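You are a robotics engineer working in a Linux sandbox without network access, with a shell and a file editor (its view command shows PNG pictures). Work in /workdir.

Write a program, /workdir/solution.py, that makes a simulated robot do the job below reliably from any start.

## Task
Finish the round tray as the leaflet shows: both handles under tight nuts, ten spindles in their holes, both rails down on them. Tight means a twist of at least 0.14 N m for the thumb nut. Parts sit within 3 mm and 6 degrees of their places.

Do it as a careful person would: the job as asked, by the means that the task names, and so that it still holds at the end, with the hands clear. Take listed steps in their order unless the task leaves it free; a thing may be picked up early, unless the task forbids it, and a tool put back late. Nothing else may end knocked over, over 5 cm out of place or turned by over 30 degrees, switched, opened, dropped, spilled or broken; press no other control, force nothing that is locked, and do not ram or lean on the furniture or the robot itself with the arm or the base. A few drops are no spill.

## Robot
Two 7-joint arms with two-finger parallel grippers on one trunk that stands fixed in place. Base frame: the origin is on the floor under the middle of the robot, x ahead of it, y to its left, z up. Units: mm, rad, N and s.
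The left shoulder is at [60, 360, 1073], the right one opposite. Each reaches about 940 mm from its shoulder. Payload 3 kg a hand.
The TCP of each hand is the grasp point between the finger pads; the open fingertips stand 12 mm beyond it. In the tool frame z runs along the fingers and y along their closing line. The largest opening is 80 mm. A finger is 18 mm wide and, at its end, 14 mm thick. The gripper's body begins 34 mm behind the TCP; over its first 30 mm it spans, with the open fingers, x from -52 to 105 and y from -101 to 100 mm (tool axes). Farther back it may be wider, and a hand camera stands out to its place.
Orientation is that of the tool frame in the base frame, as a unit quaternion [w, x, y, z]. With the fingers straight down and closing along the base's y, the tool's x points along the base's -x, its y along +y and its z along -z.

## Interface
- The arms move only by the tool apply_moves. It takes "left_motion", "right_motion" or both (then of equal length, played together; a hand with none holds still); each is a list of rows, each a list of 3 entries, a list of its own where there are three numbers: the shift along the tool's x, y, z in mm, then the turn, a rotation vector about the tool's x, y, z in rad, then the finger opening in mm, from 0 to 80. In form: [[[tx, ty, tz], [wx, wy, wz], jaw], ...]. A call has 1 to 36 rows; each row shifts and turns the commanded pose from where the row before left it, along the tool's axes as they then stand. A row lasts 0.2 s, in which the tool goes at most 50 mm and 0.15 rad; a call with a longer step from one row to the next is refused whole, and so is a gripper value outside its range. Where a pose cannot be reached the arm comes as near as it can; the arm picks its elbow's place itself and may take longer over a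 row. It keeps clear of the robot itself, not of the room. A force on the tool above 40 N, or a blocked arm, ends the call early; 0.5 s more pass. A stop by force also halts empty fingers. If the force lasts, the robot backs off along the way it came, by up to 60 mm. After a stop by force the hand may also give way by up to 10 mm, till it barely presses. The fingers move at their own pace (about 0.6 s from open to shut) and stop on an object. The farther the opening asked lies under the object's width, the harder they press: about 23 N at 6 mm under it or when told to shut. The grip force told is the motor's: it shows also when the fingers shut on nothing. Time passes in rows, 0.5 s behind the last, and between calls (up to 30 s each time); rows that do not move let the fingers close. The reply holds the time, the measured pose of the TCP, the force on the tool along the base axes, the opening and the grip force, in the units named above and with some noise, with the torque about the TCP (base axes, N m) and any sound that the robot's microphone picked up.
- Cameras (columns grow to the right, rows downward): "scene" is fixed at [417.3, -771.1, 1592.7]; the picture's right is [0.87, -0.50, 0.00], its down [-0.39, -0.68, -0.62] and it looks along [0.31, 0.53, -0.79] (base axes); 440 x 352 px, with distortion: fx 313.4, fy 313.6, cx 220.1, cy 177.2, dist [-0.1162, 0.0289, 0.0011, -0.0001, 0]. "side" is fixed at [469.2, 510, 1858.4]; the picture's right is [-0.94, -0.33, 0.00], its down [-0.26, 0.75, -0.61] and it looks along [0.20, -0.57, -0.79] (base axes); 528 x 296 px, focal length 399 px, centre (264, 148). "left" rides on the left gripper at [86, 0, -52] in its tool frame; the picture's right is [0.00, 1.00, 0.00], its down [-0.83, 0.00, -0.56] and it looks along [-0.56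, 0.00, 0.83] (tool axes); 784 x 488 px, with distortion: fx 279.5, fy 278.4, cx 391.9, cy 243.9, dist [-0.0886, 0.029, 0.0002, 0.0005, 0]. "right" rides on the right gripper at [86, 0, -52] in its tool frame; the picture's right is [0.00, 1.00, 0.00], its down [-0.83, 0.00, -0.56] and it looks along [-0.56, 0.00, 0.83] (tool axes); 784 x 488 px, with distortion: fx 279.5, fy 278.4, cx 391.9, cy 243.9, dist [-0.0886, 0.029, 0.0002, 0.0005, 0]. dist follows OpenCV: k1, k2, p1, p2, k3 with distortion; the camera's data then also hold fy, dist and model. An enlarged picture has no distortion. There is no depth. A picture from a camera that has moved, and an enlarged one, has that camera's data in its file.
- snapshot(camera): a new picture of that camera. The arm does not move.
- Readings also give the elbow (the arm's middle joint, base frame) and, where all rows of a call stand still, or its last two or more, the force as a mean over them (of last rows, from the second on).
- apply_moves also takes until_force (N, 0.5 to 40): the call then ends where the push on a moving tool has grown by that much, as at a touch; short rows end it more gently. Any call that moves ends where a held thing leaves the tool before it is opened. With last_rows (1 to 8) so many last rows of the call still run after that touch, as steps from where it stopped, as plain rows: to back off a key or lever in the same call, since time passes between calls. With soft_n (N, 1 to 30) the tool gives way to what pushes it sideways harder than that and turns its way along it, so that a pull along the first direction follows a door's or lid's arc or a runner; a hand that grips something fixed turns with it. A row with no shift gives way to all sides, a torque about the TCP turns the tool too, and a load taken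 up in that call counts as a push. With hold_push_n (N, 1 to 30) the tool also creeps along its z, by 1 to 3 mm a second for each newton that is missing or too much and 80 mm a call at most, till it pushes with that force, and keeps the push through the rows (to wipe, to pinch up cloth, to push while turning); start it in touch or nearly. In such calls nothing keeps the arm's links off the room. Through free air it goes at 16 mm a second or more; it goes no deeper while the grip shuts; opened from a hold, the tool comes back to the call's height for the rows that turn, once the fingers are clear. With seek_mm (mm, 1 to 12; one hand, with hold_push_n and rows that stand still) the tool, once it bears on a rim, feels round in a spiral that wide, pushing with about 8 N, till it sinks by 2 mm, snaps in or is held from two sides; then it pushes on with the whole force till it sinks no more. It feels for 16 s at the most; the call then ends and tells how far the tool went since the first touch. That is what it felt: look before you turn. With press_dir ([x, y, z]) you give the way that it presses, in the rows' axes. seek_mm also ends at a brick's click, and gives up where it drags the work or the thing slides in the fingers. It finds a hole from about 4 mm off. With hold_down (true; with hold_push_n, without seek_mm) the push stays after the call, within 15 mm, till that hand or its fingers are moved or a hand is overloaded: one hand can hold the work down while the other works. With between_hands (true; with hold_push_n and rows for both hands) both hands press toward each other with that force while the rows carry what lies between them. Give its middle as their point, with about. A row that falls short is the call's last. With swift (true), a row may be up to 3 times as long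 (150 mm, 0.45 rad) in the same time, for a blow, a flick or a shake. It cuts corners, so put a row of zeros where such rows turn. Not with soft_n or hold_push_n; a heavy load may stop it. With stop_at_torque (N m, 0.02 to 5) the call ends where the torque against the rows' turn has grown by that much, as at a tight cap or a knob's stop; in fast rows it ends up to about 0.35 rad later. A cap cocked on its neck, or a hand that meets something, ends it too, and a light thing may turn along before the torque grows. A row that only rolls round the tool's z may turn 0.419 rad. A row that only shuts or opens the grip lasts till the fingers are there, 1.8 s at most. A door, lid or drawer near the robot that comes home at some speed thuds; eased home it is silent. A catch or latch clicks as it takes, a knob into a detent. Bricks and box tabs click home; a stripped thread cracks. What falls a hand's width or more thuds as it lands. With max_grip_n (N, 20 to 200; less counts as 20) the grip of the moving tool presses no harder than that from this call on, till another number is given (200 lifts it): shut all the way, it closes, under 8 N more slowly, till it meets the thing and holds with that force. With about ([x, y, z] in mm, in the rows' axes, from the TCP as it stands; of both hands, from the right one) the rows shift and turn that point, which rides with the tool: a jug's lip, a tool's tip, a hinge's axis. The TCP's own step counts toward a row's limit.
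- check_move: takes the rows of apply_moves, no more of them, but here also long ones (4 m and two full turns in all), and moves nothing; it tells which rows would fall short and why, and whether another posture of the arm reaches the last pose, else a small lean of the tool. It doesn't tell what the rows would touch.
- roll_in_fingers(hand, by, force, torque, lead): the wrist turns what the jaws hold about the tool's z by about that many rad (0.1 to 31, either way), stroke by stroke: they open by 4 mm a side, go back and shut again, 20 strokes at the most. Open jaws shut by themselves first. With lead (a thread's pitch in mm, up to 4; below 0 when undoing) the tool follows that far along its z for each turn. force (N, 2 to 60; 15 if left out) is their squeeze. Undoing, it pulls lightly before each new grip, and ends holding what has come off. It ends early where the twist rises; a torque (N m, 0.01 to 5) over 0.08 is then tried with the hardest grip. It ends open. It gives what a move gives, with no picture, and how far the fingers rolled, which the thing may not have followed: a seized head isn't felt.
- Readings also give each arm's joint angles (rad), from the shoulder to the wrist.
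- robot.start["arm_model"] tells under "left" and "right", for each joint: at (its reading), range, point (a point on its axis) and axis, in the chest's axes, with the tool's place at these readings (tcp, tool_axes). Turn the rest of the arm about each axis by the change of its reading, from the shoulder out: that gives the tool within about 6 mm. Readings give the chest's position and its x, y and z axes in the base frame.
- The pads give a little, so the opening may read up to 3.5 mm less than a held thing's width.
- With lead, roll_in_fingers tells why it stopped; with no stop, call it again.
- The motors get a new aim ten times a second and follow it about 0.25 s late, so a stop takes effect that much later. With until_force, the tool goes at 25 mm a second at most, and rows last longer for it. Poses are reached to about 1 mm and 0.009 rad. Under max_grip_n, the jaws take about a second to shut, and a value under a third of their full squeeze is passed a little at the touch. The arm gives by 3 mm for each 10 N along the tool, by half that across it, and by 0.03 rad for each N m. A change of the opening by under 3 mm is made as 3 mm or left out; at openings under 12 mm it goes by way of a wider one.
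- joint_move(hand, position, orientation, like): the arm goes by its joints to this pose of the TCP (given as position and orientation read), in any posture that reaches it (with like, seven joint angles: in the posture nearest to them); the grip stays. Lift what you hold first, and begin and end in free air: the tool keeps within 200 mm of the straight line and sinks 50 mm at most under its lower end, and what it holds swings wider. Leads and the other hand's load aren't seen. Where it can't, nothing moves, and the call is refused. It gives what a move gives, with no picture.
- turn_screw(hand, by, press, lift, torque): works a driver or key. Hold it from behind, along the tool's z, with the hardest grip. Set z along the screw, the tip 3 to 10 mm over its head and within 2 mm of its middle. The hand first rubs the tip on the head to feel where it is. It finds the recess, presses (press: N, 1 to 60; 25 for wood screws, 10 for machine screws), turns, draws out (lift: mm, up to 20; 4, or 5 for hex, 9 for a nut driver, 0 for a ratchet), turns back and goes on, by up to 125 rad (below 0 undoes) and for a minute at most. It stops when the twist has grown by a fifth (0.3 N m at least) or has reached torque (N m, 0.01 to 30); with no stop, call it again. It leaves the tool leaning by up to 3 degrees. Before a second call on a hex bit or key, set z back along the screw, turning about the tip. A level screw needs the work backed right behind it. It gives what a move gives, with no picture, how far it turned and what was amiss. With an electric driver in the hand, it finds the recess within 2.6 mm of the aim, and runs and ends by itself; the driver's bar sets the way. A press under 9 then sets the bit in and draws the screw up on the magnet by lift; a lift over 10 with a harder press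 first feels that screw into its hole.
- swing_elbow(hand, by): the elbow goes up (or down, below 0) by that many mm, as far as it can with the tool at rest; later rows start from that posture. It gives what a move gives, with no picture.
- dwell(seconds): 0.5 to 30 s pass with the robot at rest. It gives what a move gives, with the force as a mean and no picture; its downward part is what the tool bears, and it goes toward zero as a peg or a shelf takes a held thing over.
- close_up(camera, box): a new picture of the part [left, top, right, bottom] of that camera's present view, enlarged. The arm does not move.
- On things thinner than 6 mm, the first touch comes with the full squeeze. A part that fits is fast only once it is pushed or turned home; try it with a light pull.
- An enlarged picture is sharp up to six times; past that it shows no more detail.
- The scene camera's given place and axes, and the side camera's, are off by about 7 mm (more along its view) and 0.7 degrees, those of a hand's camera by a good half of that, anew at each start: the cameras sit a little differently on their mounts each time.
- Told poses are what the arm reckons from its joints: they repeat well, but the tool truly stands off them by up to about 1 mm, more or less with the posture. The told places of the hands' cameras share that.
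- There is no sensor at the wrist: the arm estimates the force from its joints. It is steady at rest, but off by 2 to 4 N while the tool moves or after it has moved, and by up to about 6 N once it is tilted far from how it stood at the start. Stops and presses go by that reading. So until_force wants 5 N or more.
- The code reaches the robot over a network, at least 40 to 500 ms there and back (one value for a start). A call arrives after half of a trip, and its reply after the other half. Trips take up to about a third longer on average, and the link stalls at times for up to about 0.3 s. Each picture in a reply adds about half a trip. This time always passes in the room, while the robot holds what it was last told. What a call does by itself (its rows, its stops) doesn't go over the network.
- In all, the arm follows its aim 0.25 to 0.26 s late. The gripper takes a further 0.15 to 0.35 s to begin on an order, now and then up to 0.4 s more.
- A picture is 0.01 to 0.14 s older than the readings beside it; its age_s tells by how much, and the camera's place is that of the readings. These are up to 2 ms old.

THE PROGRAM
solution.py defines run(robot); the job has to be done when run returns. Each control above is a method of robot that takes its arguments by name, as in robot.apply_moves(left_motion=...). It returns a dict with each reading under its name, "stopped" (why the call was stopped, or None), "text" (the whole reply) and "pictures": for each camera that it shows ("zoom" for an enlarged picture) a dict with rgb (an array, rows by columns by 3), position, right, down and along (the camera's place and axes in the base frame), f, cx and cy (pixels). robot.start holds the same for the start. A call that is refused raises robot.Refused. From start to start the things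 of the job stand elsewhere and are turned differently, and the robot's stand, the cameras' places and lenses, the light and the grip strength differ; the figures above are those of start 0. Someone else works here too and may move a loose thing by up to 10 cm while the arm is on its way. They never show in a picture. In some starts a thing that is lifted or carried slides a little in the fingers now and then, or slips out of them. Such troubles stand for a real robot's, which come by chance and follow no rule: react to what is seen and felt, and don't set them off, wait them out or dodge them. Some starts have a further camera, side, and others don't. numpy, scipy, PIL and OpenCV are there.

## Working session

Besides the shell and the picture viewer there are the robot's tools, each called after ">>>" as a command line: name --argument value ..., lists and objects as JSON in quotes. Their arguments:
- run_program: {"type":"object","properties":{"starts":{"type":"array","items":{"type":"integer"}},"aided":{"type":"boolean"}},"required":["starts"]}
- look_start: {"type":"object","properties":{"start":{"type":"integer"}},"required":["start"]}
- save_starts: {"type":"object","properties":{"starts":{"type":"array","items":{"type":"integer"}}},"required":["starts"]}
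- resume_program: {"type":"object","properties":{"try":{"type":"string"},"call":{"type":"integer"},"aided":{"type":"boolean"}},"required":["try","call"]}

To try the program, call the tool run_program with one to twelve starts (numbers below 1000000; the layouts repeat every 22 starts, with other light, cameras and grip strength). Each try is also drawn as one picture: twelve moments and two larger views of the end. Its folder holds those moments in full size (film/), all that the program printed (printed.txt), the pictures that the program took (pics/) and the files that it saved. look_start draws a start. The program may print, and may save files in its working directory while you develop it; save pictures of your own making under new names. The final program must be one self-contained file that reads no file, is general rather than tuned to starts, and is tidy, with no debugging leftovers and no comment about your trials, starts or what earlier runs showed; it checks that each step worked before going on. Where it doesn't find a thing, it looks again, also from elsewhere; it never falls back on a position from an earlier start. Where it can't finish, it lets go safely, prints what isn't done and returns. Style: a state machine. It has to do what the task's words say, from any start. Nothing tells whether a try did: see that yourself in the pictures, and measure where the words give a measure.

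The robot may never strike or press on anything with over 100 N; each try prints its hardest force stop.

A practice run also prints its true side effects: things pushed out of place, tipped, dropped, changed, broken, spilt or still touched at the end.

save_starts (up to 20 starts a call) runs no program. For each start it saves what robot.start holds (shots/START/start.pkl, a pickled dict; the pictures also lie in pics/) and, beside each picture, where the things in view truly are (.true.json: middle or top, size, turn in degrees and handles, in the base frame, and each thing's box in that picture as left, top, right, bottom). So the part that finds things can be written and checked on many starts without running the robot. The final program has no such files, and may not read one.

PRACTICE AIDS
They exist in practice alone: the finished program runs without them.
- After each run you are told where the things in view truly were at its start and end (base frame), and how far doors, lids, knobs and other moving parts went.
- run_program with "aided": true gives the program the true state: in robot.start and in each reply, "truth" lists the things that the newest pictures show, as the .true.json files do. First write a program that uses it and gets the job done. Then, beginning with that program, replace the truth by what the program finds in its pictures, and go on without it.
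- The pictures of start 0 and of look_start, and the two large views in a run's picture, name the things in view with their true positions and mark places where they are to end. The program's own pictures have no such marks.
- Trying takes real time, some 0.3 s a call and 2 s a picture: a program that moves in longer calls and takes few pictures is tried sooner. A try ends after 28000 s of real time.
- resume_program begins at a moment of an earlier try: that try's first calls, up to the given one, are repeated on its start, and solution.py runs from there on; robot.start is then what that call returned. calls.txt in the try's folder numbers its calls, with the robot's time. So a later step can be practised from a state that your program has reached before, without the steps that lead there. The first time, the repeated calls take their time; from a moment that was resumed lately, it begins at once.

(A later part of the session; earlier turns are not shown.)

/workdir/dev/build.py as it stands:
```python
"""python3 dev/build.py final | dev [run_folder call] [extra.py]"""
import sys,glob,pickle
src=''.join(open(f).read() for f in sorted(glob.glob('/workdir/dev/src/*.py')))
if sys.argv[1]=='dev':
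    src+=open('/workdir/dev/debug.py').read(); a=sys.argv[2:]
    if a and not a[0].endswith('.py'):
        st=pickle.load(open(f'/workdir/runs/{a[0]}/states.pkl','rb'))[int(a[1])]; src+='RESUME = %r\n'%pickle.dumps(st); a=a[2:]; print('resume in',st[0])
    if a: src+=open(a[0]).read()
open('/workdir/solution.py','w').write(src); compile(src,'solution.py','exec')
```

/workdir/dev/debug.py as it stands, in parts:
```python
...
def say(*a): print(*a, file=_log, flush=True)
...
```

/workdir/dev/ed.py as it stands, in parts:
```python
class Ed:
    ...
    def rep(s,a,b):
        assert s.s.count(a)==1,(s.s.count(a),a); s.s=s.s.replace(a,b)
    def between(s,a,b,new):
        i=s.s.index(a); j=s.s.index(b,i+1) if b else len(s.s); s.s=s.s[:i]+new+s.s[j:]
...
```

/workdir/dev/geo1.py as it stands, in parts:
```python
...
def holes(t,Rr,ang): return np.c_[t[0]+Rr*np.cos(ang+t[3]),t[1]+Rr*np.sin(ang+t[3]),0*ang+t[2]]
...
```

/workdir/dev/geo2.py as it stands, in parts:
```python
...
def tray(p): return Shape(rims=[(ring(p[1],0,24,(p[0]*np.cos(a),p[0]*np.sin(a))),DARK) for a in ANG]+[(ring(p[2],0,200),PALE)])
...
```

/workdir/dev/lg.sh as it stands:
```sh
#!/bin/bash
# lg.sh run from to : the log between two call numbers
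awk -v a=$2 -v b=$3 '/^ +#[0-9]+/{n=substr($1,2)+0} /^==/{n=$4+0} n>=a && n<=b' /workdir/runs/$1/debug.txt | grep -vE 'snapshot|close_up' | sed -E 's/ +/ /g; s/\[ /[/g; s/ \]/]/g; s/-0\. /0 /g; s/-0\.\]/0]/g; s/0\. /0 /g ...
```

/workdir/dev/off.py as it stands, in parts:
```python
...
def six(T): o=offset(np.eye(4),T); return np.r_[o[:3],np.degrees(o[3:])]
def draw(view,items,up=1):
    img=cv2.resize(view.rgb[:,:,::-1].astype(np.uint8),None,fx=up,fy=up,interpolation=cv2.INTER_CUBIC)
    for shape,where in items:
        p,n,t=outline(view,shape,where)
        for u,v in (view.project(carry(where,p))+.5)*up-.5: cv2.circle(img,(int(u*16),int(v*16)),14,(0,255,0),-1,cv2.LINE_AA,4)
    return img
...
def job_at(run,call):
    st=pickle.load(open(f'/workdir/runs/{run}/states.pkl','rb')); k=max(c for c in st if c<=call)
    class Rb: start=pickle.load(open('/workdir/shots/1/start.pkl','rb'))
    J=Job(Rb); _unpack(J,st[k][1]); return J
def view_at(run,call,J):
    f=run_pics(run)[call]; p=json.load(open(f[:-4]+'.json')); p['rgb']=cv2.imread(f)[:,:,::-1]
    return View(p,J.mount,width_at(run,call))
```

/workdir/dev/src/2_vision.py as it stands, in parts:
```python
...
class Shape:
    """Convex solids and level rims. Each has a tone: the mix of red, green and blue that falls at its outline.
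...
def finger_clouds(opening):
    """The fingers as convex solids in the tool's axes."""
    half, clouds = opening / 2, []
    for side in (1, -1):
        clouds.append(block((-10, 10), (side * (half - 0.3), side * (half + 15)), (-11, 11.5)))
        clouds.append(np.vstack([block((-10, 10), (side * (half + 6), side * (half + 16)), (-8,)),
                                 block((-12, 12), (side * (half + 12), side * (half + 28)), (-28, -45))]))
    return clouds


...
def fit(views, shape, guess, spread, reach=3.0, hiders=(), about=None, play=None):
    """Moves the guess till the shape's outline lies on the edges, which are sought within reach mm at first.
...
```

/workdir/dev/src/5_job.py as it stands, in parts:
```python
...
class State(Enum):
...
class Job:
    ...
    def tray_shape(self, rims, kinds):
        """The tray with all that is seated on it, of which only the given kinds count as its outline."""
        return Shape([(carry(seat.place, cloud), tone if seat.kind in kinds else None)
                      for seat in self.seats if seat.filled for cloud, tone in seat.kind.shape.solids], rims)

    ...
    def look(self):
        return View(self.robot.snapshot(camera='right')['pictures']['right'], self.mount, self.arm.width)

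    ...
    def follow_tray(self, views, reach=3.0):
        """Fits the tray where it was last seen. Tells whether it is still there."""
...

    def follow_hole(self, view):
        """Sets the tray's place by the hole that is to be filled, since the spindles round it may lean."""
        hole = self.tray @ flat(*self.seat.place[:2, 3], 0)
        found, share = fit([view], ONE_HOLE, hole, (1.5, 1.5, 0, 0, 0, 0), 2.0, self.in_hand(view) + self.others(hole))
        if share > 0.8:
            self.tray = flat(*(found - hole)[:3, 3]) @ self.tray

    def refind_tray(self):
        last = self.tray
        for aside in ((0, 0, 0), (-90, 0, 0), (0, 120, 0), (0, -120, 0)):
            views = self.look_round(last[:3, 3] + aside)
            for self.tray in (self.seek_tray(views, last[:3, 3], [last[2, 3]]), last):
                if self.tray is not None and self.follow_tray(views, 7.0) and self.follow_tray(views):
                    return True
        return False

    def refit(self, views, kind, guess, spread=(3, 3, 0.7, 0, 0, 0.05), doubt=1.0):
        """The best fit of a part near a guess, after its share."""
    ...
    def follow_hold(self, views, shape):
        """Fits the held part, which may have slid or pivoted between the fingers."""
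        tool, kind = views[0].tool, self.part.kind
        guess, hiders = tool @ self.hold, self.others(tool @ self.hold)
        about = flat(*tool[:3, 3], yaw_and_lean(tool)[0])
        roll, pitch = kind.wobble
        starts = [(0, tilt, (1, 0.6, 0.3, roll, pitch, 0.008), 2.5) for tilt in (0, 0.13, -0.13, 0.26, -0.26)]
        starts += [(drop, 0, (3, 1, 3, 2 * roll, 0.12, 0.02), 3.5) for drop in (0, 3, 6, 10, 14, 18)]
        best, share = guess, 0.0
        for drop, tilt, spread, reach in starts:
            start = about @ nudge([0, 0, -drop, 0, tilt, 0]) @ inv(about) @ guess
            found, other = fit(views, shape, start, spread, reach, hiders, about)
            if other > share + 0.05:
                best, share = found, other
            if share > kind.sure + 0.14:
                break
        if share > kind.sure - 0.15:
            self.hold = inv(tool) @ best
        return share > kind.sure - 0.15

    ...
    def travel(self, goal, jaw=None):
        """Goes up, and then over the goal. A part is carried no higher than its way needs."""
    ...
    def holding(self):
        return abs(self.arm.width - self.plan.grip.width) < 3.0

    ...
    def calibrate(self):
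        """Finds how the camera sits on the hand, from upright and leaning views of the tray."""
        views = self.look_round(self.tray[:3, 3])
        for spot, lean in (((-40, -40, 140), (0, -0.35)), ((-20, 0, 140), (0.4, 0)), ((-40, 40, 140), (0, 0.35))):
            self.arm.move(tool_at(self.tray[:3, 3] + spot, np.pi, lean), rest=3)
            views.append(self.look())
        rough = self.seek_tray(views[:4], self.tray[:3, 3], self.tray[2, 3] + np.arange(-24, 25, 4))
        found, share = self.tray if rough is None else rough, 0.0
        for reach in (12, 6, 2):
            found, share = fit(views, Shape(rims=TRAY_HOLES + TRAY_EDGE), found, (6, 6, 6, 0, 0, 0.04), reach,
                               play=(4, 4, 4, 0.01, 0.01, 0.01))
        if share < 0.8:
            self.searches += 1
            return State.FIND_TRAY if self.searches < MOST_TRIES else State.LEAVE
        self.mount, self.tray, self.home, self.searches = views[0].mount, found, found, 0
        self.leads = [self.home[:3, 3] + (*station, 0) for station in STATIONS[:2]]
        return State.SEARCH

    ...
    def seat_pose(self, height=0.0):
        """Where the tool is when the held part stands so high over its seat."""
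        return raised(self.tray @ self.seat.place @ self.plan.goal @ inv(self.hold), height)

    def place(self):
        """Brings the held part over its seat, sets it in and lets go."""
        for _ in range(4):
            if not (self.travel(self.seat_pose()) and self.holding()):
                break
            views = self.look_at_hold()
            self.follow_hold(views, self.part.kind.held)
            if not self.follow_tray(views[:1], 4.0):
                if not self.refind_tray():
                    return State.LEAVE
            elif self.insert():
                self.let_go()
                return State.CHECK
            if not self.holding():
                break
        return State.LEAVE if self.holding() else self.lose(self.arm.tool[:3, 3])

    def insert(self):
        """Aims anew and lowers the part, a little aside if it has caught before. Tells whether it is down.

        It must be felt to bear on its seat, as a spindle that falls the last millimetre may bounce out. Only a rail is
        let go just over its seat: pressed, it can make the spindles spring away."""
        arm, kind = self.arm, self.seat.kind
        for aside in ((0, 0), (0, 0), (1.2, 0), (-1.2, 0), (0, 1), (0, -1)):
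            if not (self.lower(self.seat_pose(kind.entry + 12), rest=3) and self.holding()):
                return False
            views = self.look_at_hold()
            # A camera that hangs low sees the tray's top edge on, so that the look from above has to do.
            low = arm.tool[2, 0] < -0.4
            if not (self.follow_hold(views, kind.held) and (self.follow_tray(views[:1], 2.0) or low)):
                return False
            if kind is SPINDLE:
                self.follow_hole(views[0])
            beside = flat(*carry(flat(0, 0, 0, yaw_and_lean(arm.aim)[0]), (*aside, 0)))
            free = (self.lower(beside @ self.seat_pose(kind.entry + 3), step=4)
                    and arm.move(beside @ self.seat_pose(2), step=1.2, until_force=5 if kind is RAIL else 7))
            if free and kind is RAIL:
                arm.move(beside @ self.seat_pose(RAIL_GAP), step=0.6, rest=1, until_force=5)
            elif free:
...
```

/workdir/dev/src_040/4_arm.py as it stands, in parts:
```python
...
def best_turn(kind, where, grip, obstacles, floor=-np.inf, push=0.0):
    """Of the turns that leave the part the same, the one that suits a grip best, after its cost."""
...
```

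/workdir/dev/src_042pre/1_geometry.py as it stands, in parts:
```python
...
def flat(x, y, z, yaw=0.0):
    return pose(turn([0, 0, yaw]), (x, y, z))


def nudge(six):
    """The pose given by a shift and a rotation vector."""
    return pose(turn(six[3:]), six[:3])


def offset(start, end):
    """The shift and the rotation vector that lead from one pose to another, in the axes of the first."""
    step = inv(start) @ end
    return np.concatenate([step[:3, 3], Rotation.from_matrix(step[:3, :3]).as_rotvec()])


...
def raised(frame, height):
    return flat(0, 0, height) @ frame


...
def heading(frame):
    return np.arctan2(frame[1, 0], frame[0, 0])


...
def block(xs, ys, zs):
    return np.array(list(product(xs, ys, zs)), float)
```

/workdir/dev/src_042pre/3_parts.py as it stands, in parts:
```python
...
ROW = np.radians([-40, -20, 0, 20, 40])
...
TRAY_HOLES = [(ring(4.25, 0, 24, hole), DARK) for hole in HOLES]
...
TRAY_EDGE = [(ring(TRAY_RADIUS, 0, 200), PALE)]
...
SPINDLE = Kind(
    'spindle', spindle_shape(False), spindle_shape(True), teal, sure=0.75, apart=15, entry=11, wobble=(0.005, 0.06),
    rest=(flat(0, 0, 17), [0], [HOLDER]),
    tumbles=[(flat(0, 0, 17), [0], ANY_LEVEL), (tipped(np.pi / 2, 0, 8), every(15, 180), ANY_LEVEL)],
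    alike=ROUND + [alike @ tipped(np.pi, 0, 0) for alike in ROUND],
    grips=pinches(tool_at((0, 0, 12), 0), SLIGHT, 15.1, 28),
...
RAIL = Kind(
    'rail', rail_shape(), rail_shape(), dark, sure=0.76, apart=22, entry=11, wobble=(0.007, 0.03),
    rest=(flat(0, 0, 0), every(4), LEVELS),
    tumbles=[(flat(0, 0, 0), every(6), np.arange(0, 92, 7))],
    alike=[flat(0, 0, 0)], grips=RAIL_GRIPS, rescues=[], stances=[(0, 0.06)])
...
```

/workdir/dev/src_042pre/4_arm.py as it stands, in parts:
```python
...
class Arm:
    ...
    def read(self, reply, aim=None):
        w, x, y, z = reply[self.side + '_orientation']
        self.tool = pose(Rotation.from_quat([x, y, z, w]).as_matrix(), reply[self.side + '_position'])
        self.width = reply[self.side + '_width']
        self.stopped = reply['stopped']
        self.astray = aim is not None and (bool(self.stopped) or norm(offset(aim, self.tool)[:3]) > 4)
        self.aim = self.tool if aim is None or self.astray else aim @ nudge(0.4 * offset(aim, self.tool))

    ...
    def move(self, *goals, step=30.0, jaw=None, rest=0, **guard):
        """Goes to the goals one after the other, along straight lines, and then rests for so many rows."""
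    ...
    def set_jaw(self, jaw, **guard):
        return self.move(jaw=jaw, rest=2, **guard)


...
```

```bash
cd /workdir; cat > /tmp/t2.py <<'EOF'
exec(open('/workdir/dev/off.py').read())
run='042_start53'; J=job_at(run,528); ims=[]
for c in (531,534):
    v=view_at(run,c,J); print(J.follow_tray([v],2.0))
    ims.append(draw(v,[(J.tray_shape(TRAY_HOLES+TRAY_EDGE,[SPINDLE]),J.tray)]))
cv2.imwrite('/tmp/a.png',np.hstack(ims))
EOF
python3 /tmp/t2.py; grep -h -A1 "fit tray v7 r2" runs/03[47]_*/debug.txt runs/042_*/debug.txt | grep "fit tray" | awk '{printf "%s ",$5}'
```

```text
True
False
1.00 0.95 0.99 1.00 1.00 0.99 1.00 0.89 1.00 1.00 1.00 1.00 1.00 1.00 1.00 0.99 1.00 0.90 1.00 1.00 1.00 0.90 1.00 0.99 1.00 1.00 
```

View /tmp/a.png

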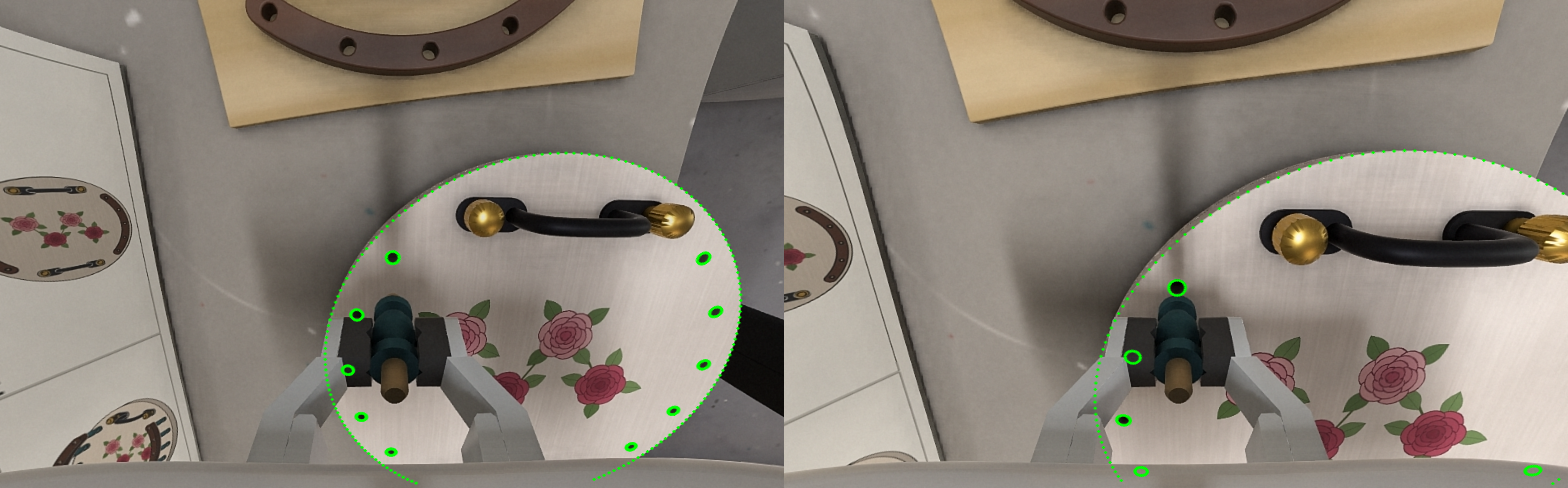

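```bash
cd /workdir/dev; cat > /tmp/e5.py <<'EOF'
exec(open('/workdir/dev/ed.py').read())
with Ed('src/2_vision.py') as e:
    e.rep('''    """The fingers as convex solids in the tool's axes."""
    half, clouds = opening / 2, []
''', '''    """The gripper's body and its fingers as convex solids in the tool's axes."""
    half, clouds = opening / 2, [block((-20, 21), (-80, 0, 80), (-33, -50))]
''')
with Ed('src/5_job.py') as e:
    e.rep('''    def follow_hole(self, view):''', '''    def best_turn(self, views, tray):
        """The holes of a row are evenly spaced, so that a fit may be out by some holes. This sets it right."""
        shape = self.tray_shape(TRAY_HOLES, [SPINDLE])
        return max((tray @ flat(0, 0, 0, angle) for angle in sorted(ROW, key=abs)),
                   key=lambda where: fit(views, shape, where, np.zeros(6), 1.0)[1])

    def follow_hole(self, view):''')
    e.rep('''                if self.tray is not None and self.follow_tray(views, 7.0) and self.follow_tray(views):
                    return True
''', '''                if self.tray is not None and self.follow_tray(views, 7.0):
                    self.tray = self.best_turn(views, self.tray)
                    if self.follow_tray(views):
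                        return True
''')
    e.rep('''                               play=(4, 4, 4, 0.01, 0.01, 0.01))
''', '''                               play=(4, 4, 4, 0.01, 0.01, 0.01))
            found = self.best_turn(views, found)
''')
    e.rep('''        for _ in range(4):
            if not (self.travel(self.seat_pose()) and self.holding()):''', '''        for attempt in range(4):
            if not (self.travel(self.seat_pose()) and self.holding()):''')
    e.rep("            elif self.insert():", "            elif self.insert(confirmed=attempt > 0):")
    e.rep("    def insert(self):", "    def insert(self, confirmed):")
    e.rep('''            # A camera that hangs low sees the tray's top edge on, so that the look from above has to do.
            low = arm.tool[2, 0] < -0.4
            if not (self.follow_hold(views, kind.held) and (self.follow_tray(views[:1], 2.0) or low)):
''', '''            # From low down little may show of the tray; then a second look from above has to do.
            if not (self.follow_hold(views, kind.held) and (self.follow_tray(views[:1], 2.0) or confirmed)):
''')
    e.between('''        starts = [(0, tilt, (1, 0.6''', '''            found, other = fit(views, shape, start''', '''        starts = [(0, 0, tilt, (1, 0.6, 0.3, roll, pitch, 0.008), 2.5) for tilt in (0, 0.13, -0.13, 0.26, -0.26)]
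        starts += [(ahead, drop, 0, (3, 1, 3, 2 * roll, 0.12, 0.04), 4.0)
                   for ahead in (0, 5, -5) for drop in (0, 3, 6, 10, 14, 18, -5)]
        best, share = guess, 0.0
        for ahead, drop, tilt, spread, reach in starts:
            start = about @ nudge([ahead, 0, -drop, 0, tilt, 0]) @ inv(about) @ guess
''')
EOF
python3 /tmp/e5.py; grep -n -A22 "def follow_hold" src/5_job.py; cd ..; cat > /tmp/t3.py <<'EOF'
exec(open('/workdir/dev/off.py').read())
run='042_start53'; J=job_at(run,528)
print([J.follow_tray([view_at(run,c,J)],2.0) for c in (531,534)])
run='042_start45'; J=job_at(run,725)
for c in (728,734,737): v=view_at(run,c,J); print(J.follow_hold([v],RAIL.held),six(J.hold))
for run in ('042_start50','042_start46','034_start36'):
    J=job_at(run,19); V=[view_at(run,c,J) for c in (7,9,11,13,15,17,19)]
    sh=J.tray_shape(TRAY_HOLES,[SPINDLE])
    print(run,np.degrees(heading(J.tray)).round(1),[round(fit(V,sh,J.tray@flat(0,0,0,a),np.zeros(6),1.0)[1],2) for a in ROW],fit(V,Shape(rims=TRAY_EDGE),J.tray,np.zeros(6),1.0)[1])
EOF
python3 /tmp/t3.py
```

```text
198:    def follow_hold(self, views, shape):
199-        """Fits the held part, which may have slid or pivoted between the fingers."""
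200-        tool, kind = views[0].tool, self.part.kind
201-        guess, hiders = tool @ self.hold, self.others(tool @ self.hold)
202-        about = flat(*tool[:3, 3], yaw_and_lean(tool)[0])
203-        roll, pitch = kind.wobble
204-        starts = [(0, 0, tilt, (1, 0.6, 0.3, roll, pitch, 0.008), 2.5) for tilt in (0, 0.13, -0.13, 0.26, -0.26)]
205-        starts += [(ahead, drop, 0, (3, 1, 3, 2 * roll, 0.12, 0.04), 4.0)
206-                   for ahead in (0, 5, -5) for drop in (0, 3, 6, 10, 14, 18, -5)]
207-        best, share = guess, 0.0
208-        for ahead, drop, tilt, spread, reach in starts:
209-            start = about @ nudge([ahead, 0, -drop, 0, tilt, 0]) @ inv(about) @ guess
210-            found, other = fit(views, shape, start, spread, reach, hiders, about)
211-            if other > share + 0.05:
212-                best, share = found, other
213-            if share > kind.sure + 0.14:
214-                break
215-        if share > kind.sure - 0.15:
216-            self.hold = inv(tool) @ best
217-        return share > kind.sure - 0.15
218-
219-    def look_at_hold(self):
220-        views = [self.look()]
[True, True]
True [ -49.13    8.38   15.58  103.1  -147.35   -0.09]
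True [-53.67  10.98   7.17 -97.87 147.51  -2.73]
True [-53.95  11.01   7.3  -97.85 147.65  -2.59]
042_start50 -23.1 [0.45, 0.63, 0.82, 0.99, 0.78] 1.0
042_start46 -1.0 [0.49, 0.65, 0.82, 0.64, 0.49] 0.996969696969697
034_start36 2.7 [0.54, 0.73, 0.89, 0.68, 0.51] 0.8878600823045267
```

```bash
cd /workdir; cat > /tmp/t4.py <<'EOF'
exec(open('/workdir/dev/off.py').read())
for run in ('042_start46','034_start36'):
    J=job_at(run,19); V=[view_at(run,c,J) for c in (7,9,11,13,15,17,19)]
    sh=J.tray_shape(TRAY_HOLES,[SPINDLE])
    print(run,J.mount,[round(fit([v],sh,J.tray,np.zeros(6),1.0)[1],2) for v in V])
    if run[-2:]=='46': ims=[draw(v,[(J.tray_shape(TRAY_HOLES+TRAY_EDGE,[SPINDLE]),J.tray)]) for v in V[3:5]]
cv2.imwrite('/tmp/a.png',np.hstack(ims))
EOF
python3 /tmp/t4.py; dev/lg.sh 042_start46 910 966 150 | grep -v marks | awk '/-held/{n++; if(n>2 && $5<0.7) next} {print}' | grep -vE "fit (spindle|tray)" | head -50
```

```text
042_start46 [-4.84  1.72 -3.26  0.01 -0.   -0.01] [0.84, 0.86, 0.84, 0.78, 0.64, 0.9, 0.74]
034_start36 [-3.36  5.12 -2.36  0.01  0.   -0.01] [0.92, 0.94, 1.0, 1.0, 1.0, 0.62, 0.83]
 #910 t1746 n20 [718.1 -545. 867.3] y-0.02 [0 0] f [-0.9 -0.5 -0.5] w 32.4 
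 fit rail v1 r4.0 0.87 [719.4 -544.7 728.9] d [0.6 0 -0.2 0 0 0]
 fit rail v1 r2.0 0.87 [719.3 -544.7 728.9] d [0.6 0 -0.2 0 0 0]
 fit rail v1 r7.0 0.87 [719.3 -544.7 728.9] d [0.6 0 -0.2 0 0 0]
 #912 t1752 n21 [718.9 -544.8 774.1] y-0.01 [0 0] f [0 -0.2 1.3] w 32.4 
 fit rail v1 r4.0 0.74 [719.6 -544.6 729.2] d [0.3 0.1 0.3 0 0 -0.1]
 fit rail v1 r2.0 0.75 [719.6 -544.6 729.2] d [0.3 0.1 0.3 0 0 -0.1]
 fit rail v1 r7.0 0.74 [719.6 -544.6 729.2] d [0.3 0.1 0.3 0 0 -0.1]
 #914 t1753 n2 [719. -545. 764.5] y-0.02 [0 0] f [0 0.2 2.2] w 32.4 
 #915 t1755 n7 [719.5 -544.2 744.5] y-0.01 [0 0] f [-1.6 0.1 1.2] w 32.4 
 #916 t1756 n2 [719.5 -544.2 744.5] y-0.01 [0 0] f [-1.5 0.1 1.3] w 19.8 g42 
== LIFT call 916 t1756 cpu67 near rail try1
 #917 t1758 n5 [719.9 -544.2 760.1] y-0.01 [0 0] f [-0.7 0.1 -1.7] w 0.0 g29 STOP row 5 : the held thing left the tool; the commanded pose is now the 
 #918 t1760 n2 [719.9 -544.1 760] y-0.01 [0 0] f [-0.8 0.1 -1.7] w 0.0 g29 
 #919 t1761 n2 [719.9 -544.2 760] y-0.01 [0 0] f [-0.7 0.2 -1.7] w 32.0 
== SEARCH call 919 t1761 cpu67 near rail try1
 #920 t1763 n6 [720 -544.8 867.1] y-0.01 [0 0] f [-0.1 -0.1 -1.2] w 32.0 
 #921 t1767 n18 [719.2 -544.3 950.5] y-1.84 [0 0] f [-0.2 -0.6 -1.1] w 80.0 
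 #923 t1771 n16 [719.4 -544.9 950.9] y-0.27 [0 0] f [-0.4 0.9 -0.4] w 80.0 
 #925 t1775 n16 [719.5 -544.7 950.6] y1.30 [0 0] f [-0.4 -0.2 -0.9] w 80.0 
 #927 t1779 n16 [719.8 -544.6 951.] y2.87 [0 0] f [-0.4 0.9 -1.5] w 80.0 
 loose r(719,-544,729)
== CHOOSE call 928 t1779 cpu68 near rail try1
 plan rail cost 0.2 w20 [719. -544. 745.] y-0.01 [0 0] -> near rail [601. -280 810] y1.57 [0 0]
== PICK call 928 t1779 cpu68 near rail try2
 #929 t1787 n26 [719.5 -544.1 866.7] y-0.01 [0 0] f [0.7 -0.7 1.1] w 31.6 
 fit rail v1 r4.0 0.84 [719.7 -544.3 728.8] d [0.6 -0.1 -0.2 0 0 0.1]
 fit rail v1 r2.0 0.84 [719.7 -544.3 728.8] d [0.6 -0.1 -0.2 0 0 0.1]
 fit rail v1 r7.0 0.84 [719.7 -544.4 728.8] d [0.6 -0.1 -0.2 0 0 0.1]
 #931 t1792 n21 [719.3 -544.7 774.1] y-0.00 [0 0] f [-0.5 0.1 0.5] w 31.6 
 fit rail v1 r4.0 0.77 [719.9 -544.1 729.1] d [0.1 0.2 0.3 0 0 -0.1]
 fit rail v1 r2.0 0.76 [719.9 -544.1 729.1] d [0.1 0.2 0.3 0 0 0]
 fit rail v1 r7.0 0.77 [719.9 -544.1 729.1] d [0.1 0.2 0.3 0 0 -0.1]
 #933 t1793 n2 [719.7 -543.7 764.5] y-0.00 [0 0] f [0.1 0 0.9] w 31.6 
 #934 t1795 n7 [719.8 -544.8 744.3] y-0.00 [0 0] f [-1.2 -0.4 1.9] w 31.6 
 #935 t1797 n2 [719.8 -544.8 744.4] y-0.01 [0 0] f [-1.1 -0.4 1.8] w 19.8 g42 
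== LIFT call 935 t1797 cpu69 near rail try2
 #936 t1798 n5 [719.6 -545. 759.4] y-0.01 [0 0] f [-0.2 0.2 -2.2] w 19.8 g41 
== PLACE call 936 t1798 cpu69 near rail try2
 #937 t1800 n5 [719.8 -544.4 838.2] y-0.00 [0 0] f [-0.2 -0.9 -1.8] w 19.8 g42 
 #938 t1804 n16 [601.3 -280.1 837.4] y1.57 [-0.01 0.01] f [0.6 -0.5 -0.8] w 19.8 g42 
 fit rail-held v1 r2.5 0.86 [600.5 -279.3 822.2] d [-0.6 0.7 0.2 0.1 -0.1 -0.1]
 fit rail-held v1 r2.5 0.47 [601.2 -282.2 822.1] d [0.1 -0.2 0 -0.1 -0.1 -0.7]
 fit rail-held v1 r3.5 0.88 [600.6 -279.5 822.4] d [-0.5 0.6 0.4 0.1 -0.3 -0.2]
 fit rail-held v1 r3.5 0.90 [600.6 -279.3 822.4] d [-0.5 0.7 3.4 0.1 -0.3 -0.2]
 fit rail-held v1 r3.5 0.90 [600.6 -279.3 822.3] d [-0.5 0.8 6.3 0.1 -0.2 -0.2]
 #940 t1806 n5 [601.9 -280.8 831.9] y1.58 [0 0] f [-0.2 -0.4 0.2] w 19.8 g42 
 fit rail-held v1 r2.5 0.91 [601.4 -280.3 816.9] d [0 0.1 0.1 0 0 -0.1]
 #942 t1808 n5 [602.4 -280.6 823.5] y1.58 [0 0] f [-1.1 -0.5 0.4] w 19.8 g43 
 #943 t1811 n11 [602.4 -280.4 814.6] y1.58 [0 -0.01] f [0.8 -0.3 2.1] w 19.8 g42 STOP row 11 : the force on the tool changed by as much as was asked; 
```

View /tmp/a.png

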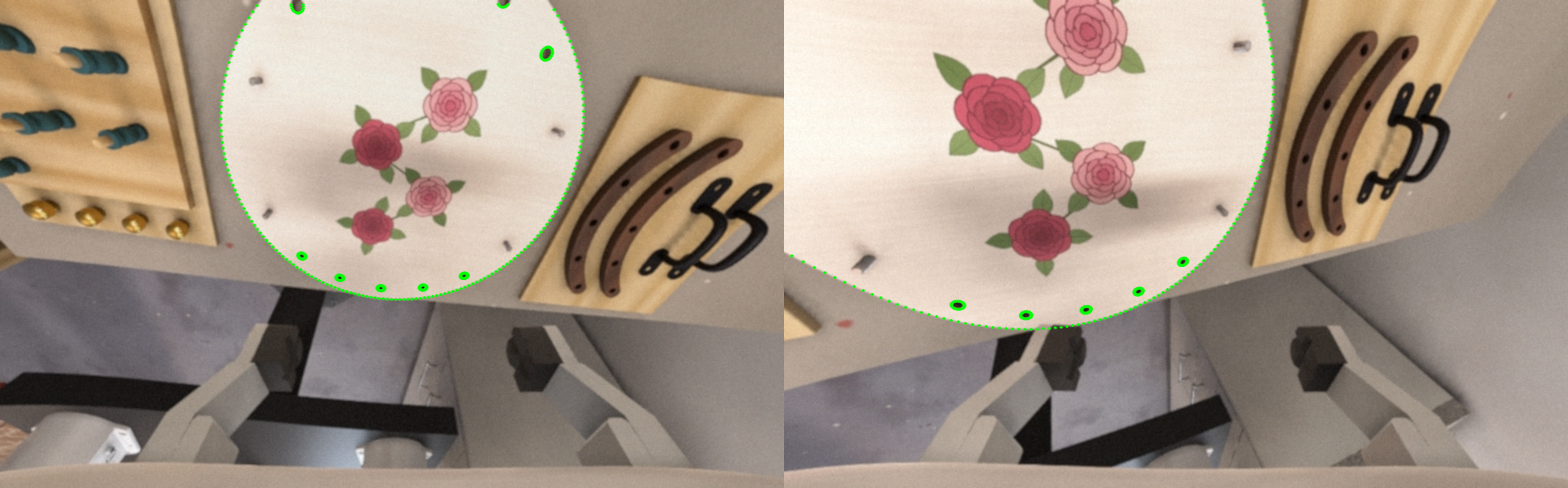

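```bash
cd /workdir; dev/lg.sh 042_start46 943 956 170 | grep -v marks | awk '/-held/{if($5<0.8) next} {print}' | grep -vE "fit (spindle)" | head -30; echo; for d in runs/042_*; do awk '/^== PLACE.*rail/{p=1} /^== (CHOOSE|SEARCH|LEAVE)/{p=0} p' $d/debug.txt | grep -E "apply n(3|4|1[01]|18) |fit rail v1 r4" | grep -vE " 8[2-6][0-9]\.[0-9 ]*\] y" | sed -E 's/ +/ /g; s/STOP.*/STOP/; s/ w .*g[0-9]+//; s/apply//' | cut -c1-100 | tr '\n' '|' | sed 's/fit rail v1 r4.0//g' | cut -c1-520; echo; done | head -0
```

```text
 #943 t1811 n11 [602.4 -280.4 814.6] y1.58 [0 -0.01] f [0.8 -0.3 2.1] w 19.8 g42 STOP row 11 : the force on the tool changed by as much as was asked; the commanded pose n
 fit rail-held v1 r2.5 0.87 [601.9 -280.9 799.7] d [0.1 -0.6 0.2 -2.7 -0.2 0.3]
 fit rail-held v1 r2.5 0.87 [601.9 -280.9 799.7] d [0 1.3 0.1 4.7 -0.1 0.3]
 fit rail-held v1 r3.5 0.89 [602. -281.4 799.8] d [0.2 -1.1 0.3 -2.7 -0.7 0.4]
 #945 t1814 n5 [602.5 -281.3 823.] y1.58 [0 0] f [1.1 0.3 -1.2] w 19.8 g42 
 #946 t1815 n5 [601.6 -282.2 831.6] y1.57 [0 0.05] f [0.9 0.6 -1.5] w 19.8 g42 
 fit rail-held v1 r3.5 0.92 [601.2 -283.8 812.1] d [0.2 -2.4 -4.5 -0.1 -0.3 1.1]
 fit tray v1 r2.0 0.87 [744.1 -279.4 760.1] d [0.1 0 -0.3 0 0 0]
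 #948 t1817 n4 [601.3 -279.5 827.1] y1.56 [-0.01 0.06] f [0.5 -0.8 0.5] w 19.8 g42 
 #949 t1820 n10 [601.5 -279.5 815.1] y1.56 [-0.01 0.06] f [-0.7 -0.8 0.8] w 19.8 g42 
 #950 t1821 n3 [601.5 -279.3 814.8] y1.56 [-0.01 0.05] f [-0.8 -1.3 0.7] w 19.8 g42 
 fit rail-held v1 r2.5 0.95 [601.1 -281. 795.4] d [0 0 0 0 0 0]
 #952 t1822 n2 [601.5 -279.3 814.8] y1.56 [-0.01 0.05] f [-0.6 -1.3 0.7] w 19.8 g42 
 #953 t1824 n2 [601.5 -279.3 814.8] y1.56 [-0.01 0.05] f [-0.7 -1.4 1.1] w 31.8 
== CHECK call 953 t1824 cpu71 near rail try2
 #954 t1825 n4 [601.5 -279.1 834.7] y1.56 [-0.01 0.05] f [-0.5 -0.4 -0.9] w 31.8 
 #955 t1827 n5 [601.5 -279.3 860] y1.56 [-0.01 0.05] f [0.1 -0.7 -1.] w 31.8 
 fit tray v1 r3.0 0.83 [744. -279.5 760.5] d [-0.1 0 0.1 0 0 -0.1]
 fit rail v1 r4.0 0.97 [601.1 -280 793.9] d [0.1 0.4 -0.5 -0.1 -0.7 -0.1]
== CHOOSE call 956 t1827 cpu71 near rail try0
== INSPECT call 956 t1827 cpu71 near rail try0
```

```bash
cd /workdir; cat > /tmp/x7.py <<'EOF'
REC = []
def cycles(job):
    arm = job.arm; last = {}; rd = arm.read; rng = np.random.default_rng(int(abs(job.mount[0]) * 1e6) + 7)
    def read(reply, aim=None): last.update(h='heard' in reply['text'], f=np.array(reply['right_ft_force']), t=np.array(reply['right_ft_torque']), want=aim); rd(reply, aim)
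    arm.read = read; job.seat.filled = False
    def note(): return dict(tool=arm.tool.copy(), w=arm.width, stop=arm.stopped, **last)
    def state():
        v = [job.look()]; job.seat.filled = True; there = job.follow_tray(v); job.seat.filled = False
        sh, T = job.refit(v, RAIL, job.tray @ job.seat.place, (1, 1, 2, .04, .04, .01))
        return sh > .68 and norm((T - job.tray @ job.seat.place)[:3, 3]) < 2.6, T, sh
    good, T, sh = state(); say('FIRST', good, sh)
    later = [(-1.6, -0.4)] * 30 + [(0.3, 1.1)] * 30
    spans = [(-0.4, 0.3)] * 36 + (later if rng.random() < 0.5 else later[::-1])
    for n, span in enumerate(spans if good else []):
        base = job.tray @ job.seat.place @ job.plan.grip.tool; r = dict(n=n, base=base, tray=job.tray, grip=job.plan.grip.tool); REC.append(r)
        arm.move(base, step=1, rest=2, jaw=26); r['a'] = note()
        arm.set_jaw(0); r['g'] = note(); g = arm.tool.copy()
        bad = 'regrip' if not job.holding() or arm.stopped or last['h'] or r['a']['h'] or r['a']['stop'] else ''
        if not bad:
            h = r['h'] = rng.uniform(*span); side = nudge([rng.normal(0, .25), rng.normal(0, .35), 0, 0, 0, rng.normal(0, .003)]); o = offset(base, g)
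            at = base @ nudge(o * (1, 0, 1, 1, 1, 0)) @ side
            arm.move(raised(at, 2.2), step=1.2, rest=1); r['u'] = note()
            arm.move(raised(at, h), step=0.6, rest=2); r['d'] = note()
            bad = 'held' if not job.holding() or arm.stopped or last['h'] or r['u']['h'] or abs(arm.width - r['g']['w']) > 0.25 else ''
        if not bad:
            if h < -0.4: arm.move(arm.tool, rest=1); r['x'] = note()
            arm.set_jaw(26); r['o'] = note()
            bad = 'open' if last['h'] or arm.stopped else ''
        if not bad and n % 6 == 5:
            good, T, sh = state(); r['T'] = T; bad = '' if good else 'seen'
        r['bad'] = bad; pickle.dump(REC, open('rec.pkl', 'wb'))
        if bad: say('BAD', n, bad); job.look(); break
def HOOK(job, state):
    if state is State.CHOOSE and not job.seats[0].done:
        for s in job.seats[:12]: s.done = True
    if state is State.CHECK and job.seat.kind is RAIL: cycles(job); return None
    if _n['calls'] > 330: return None
    return state
EOF
python3 dev/build.py dev /tmp/x7.py
```

```text
(no output)
```

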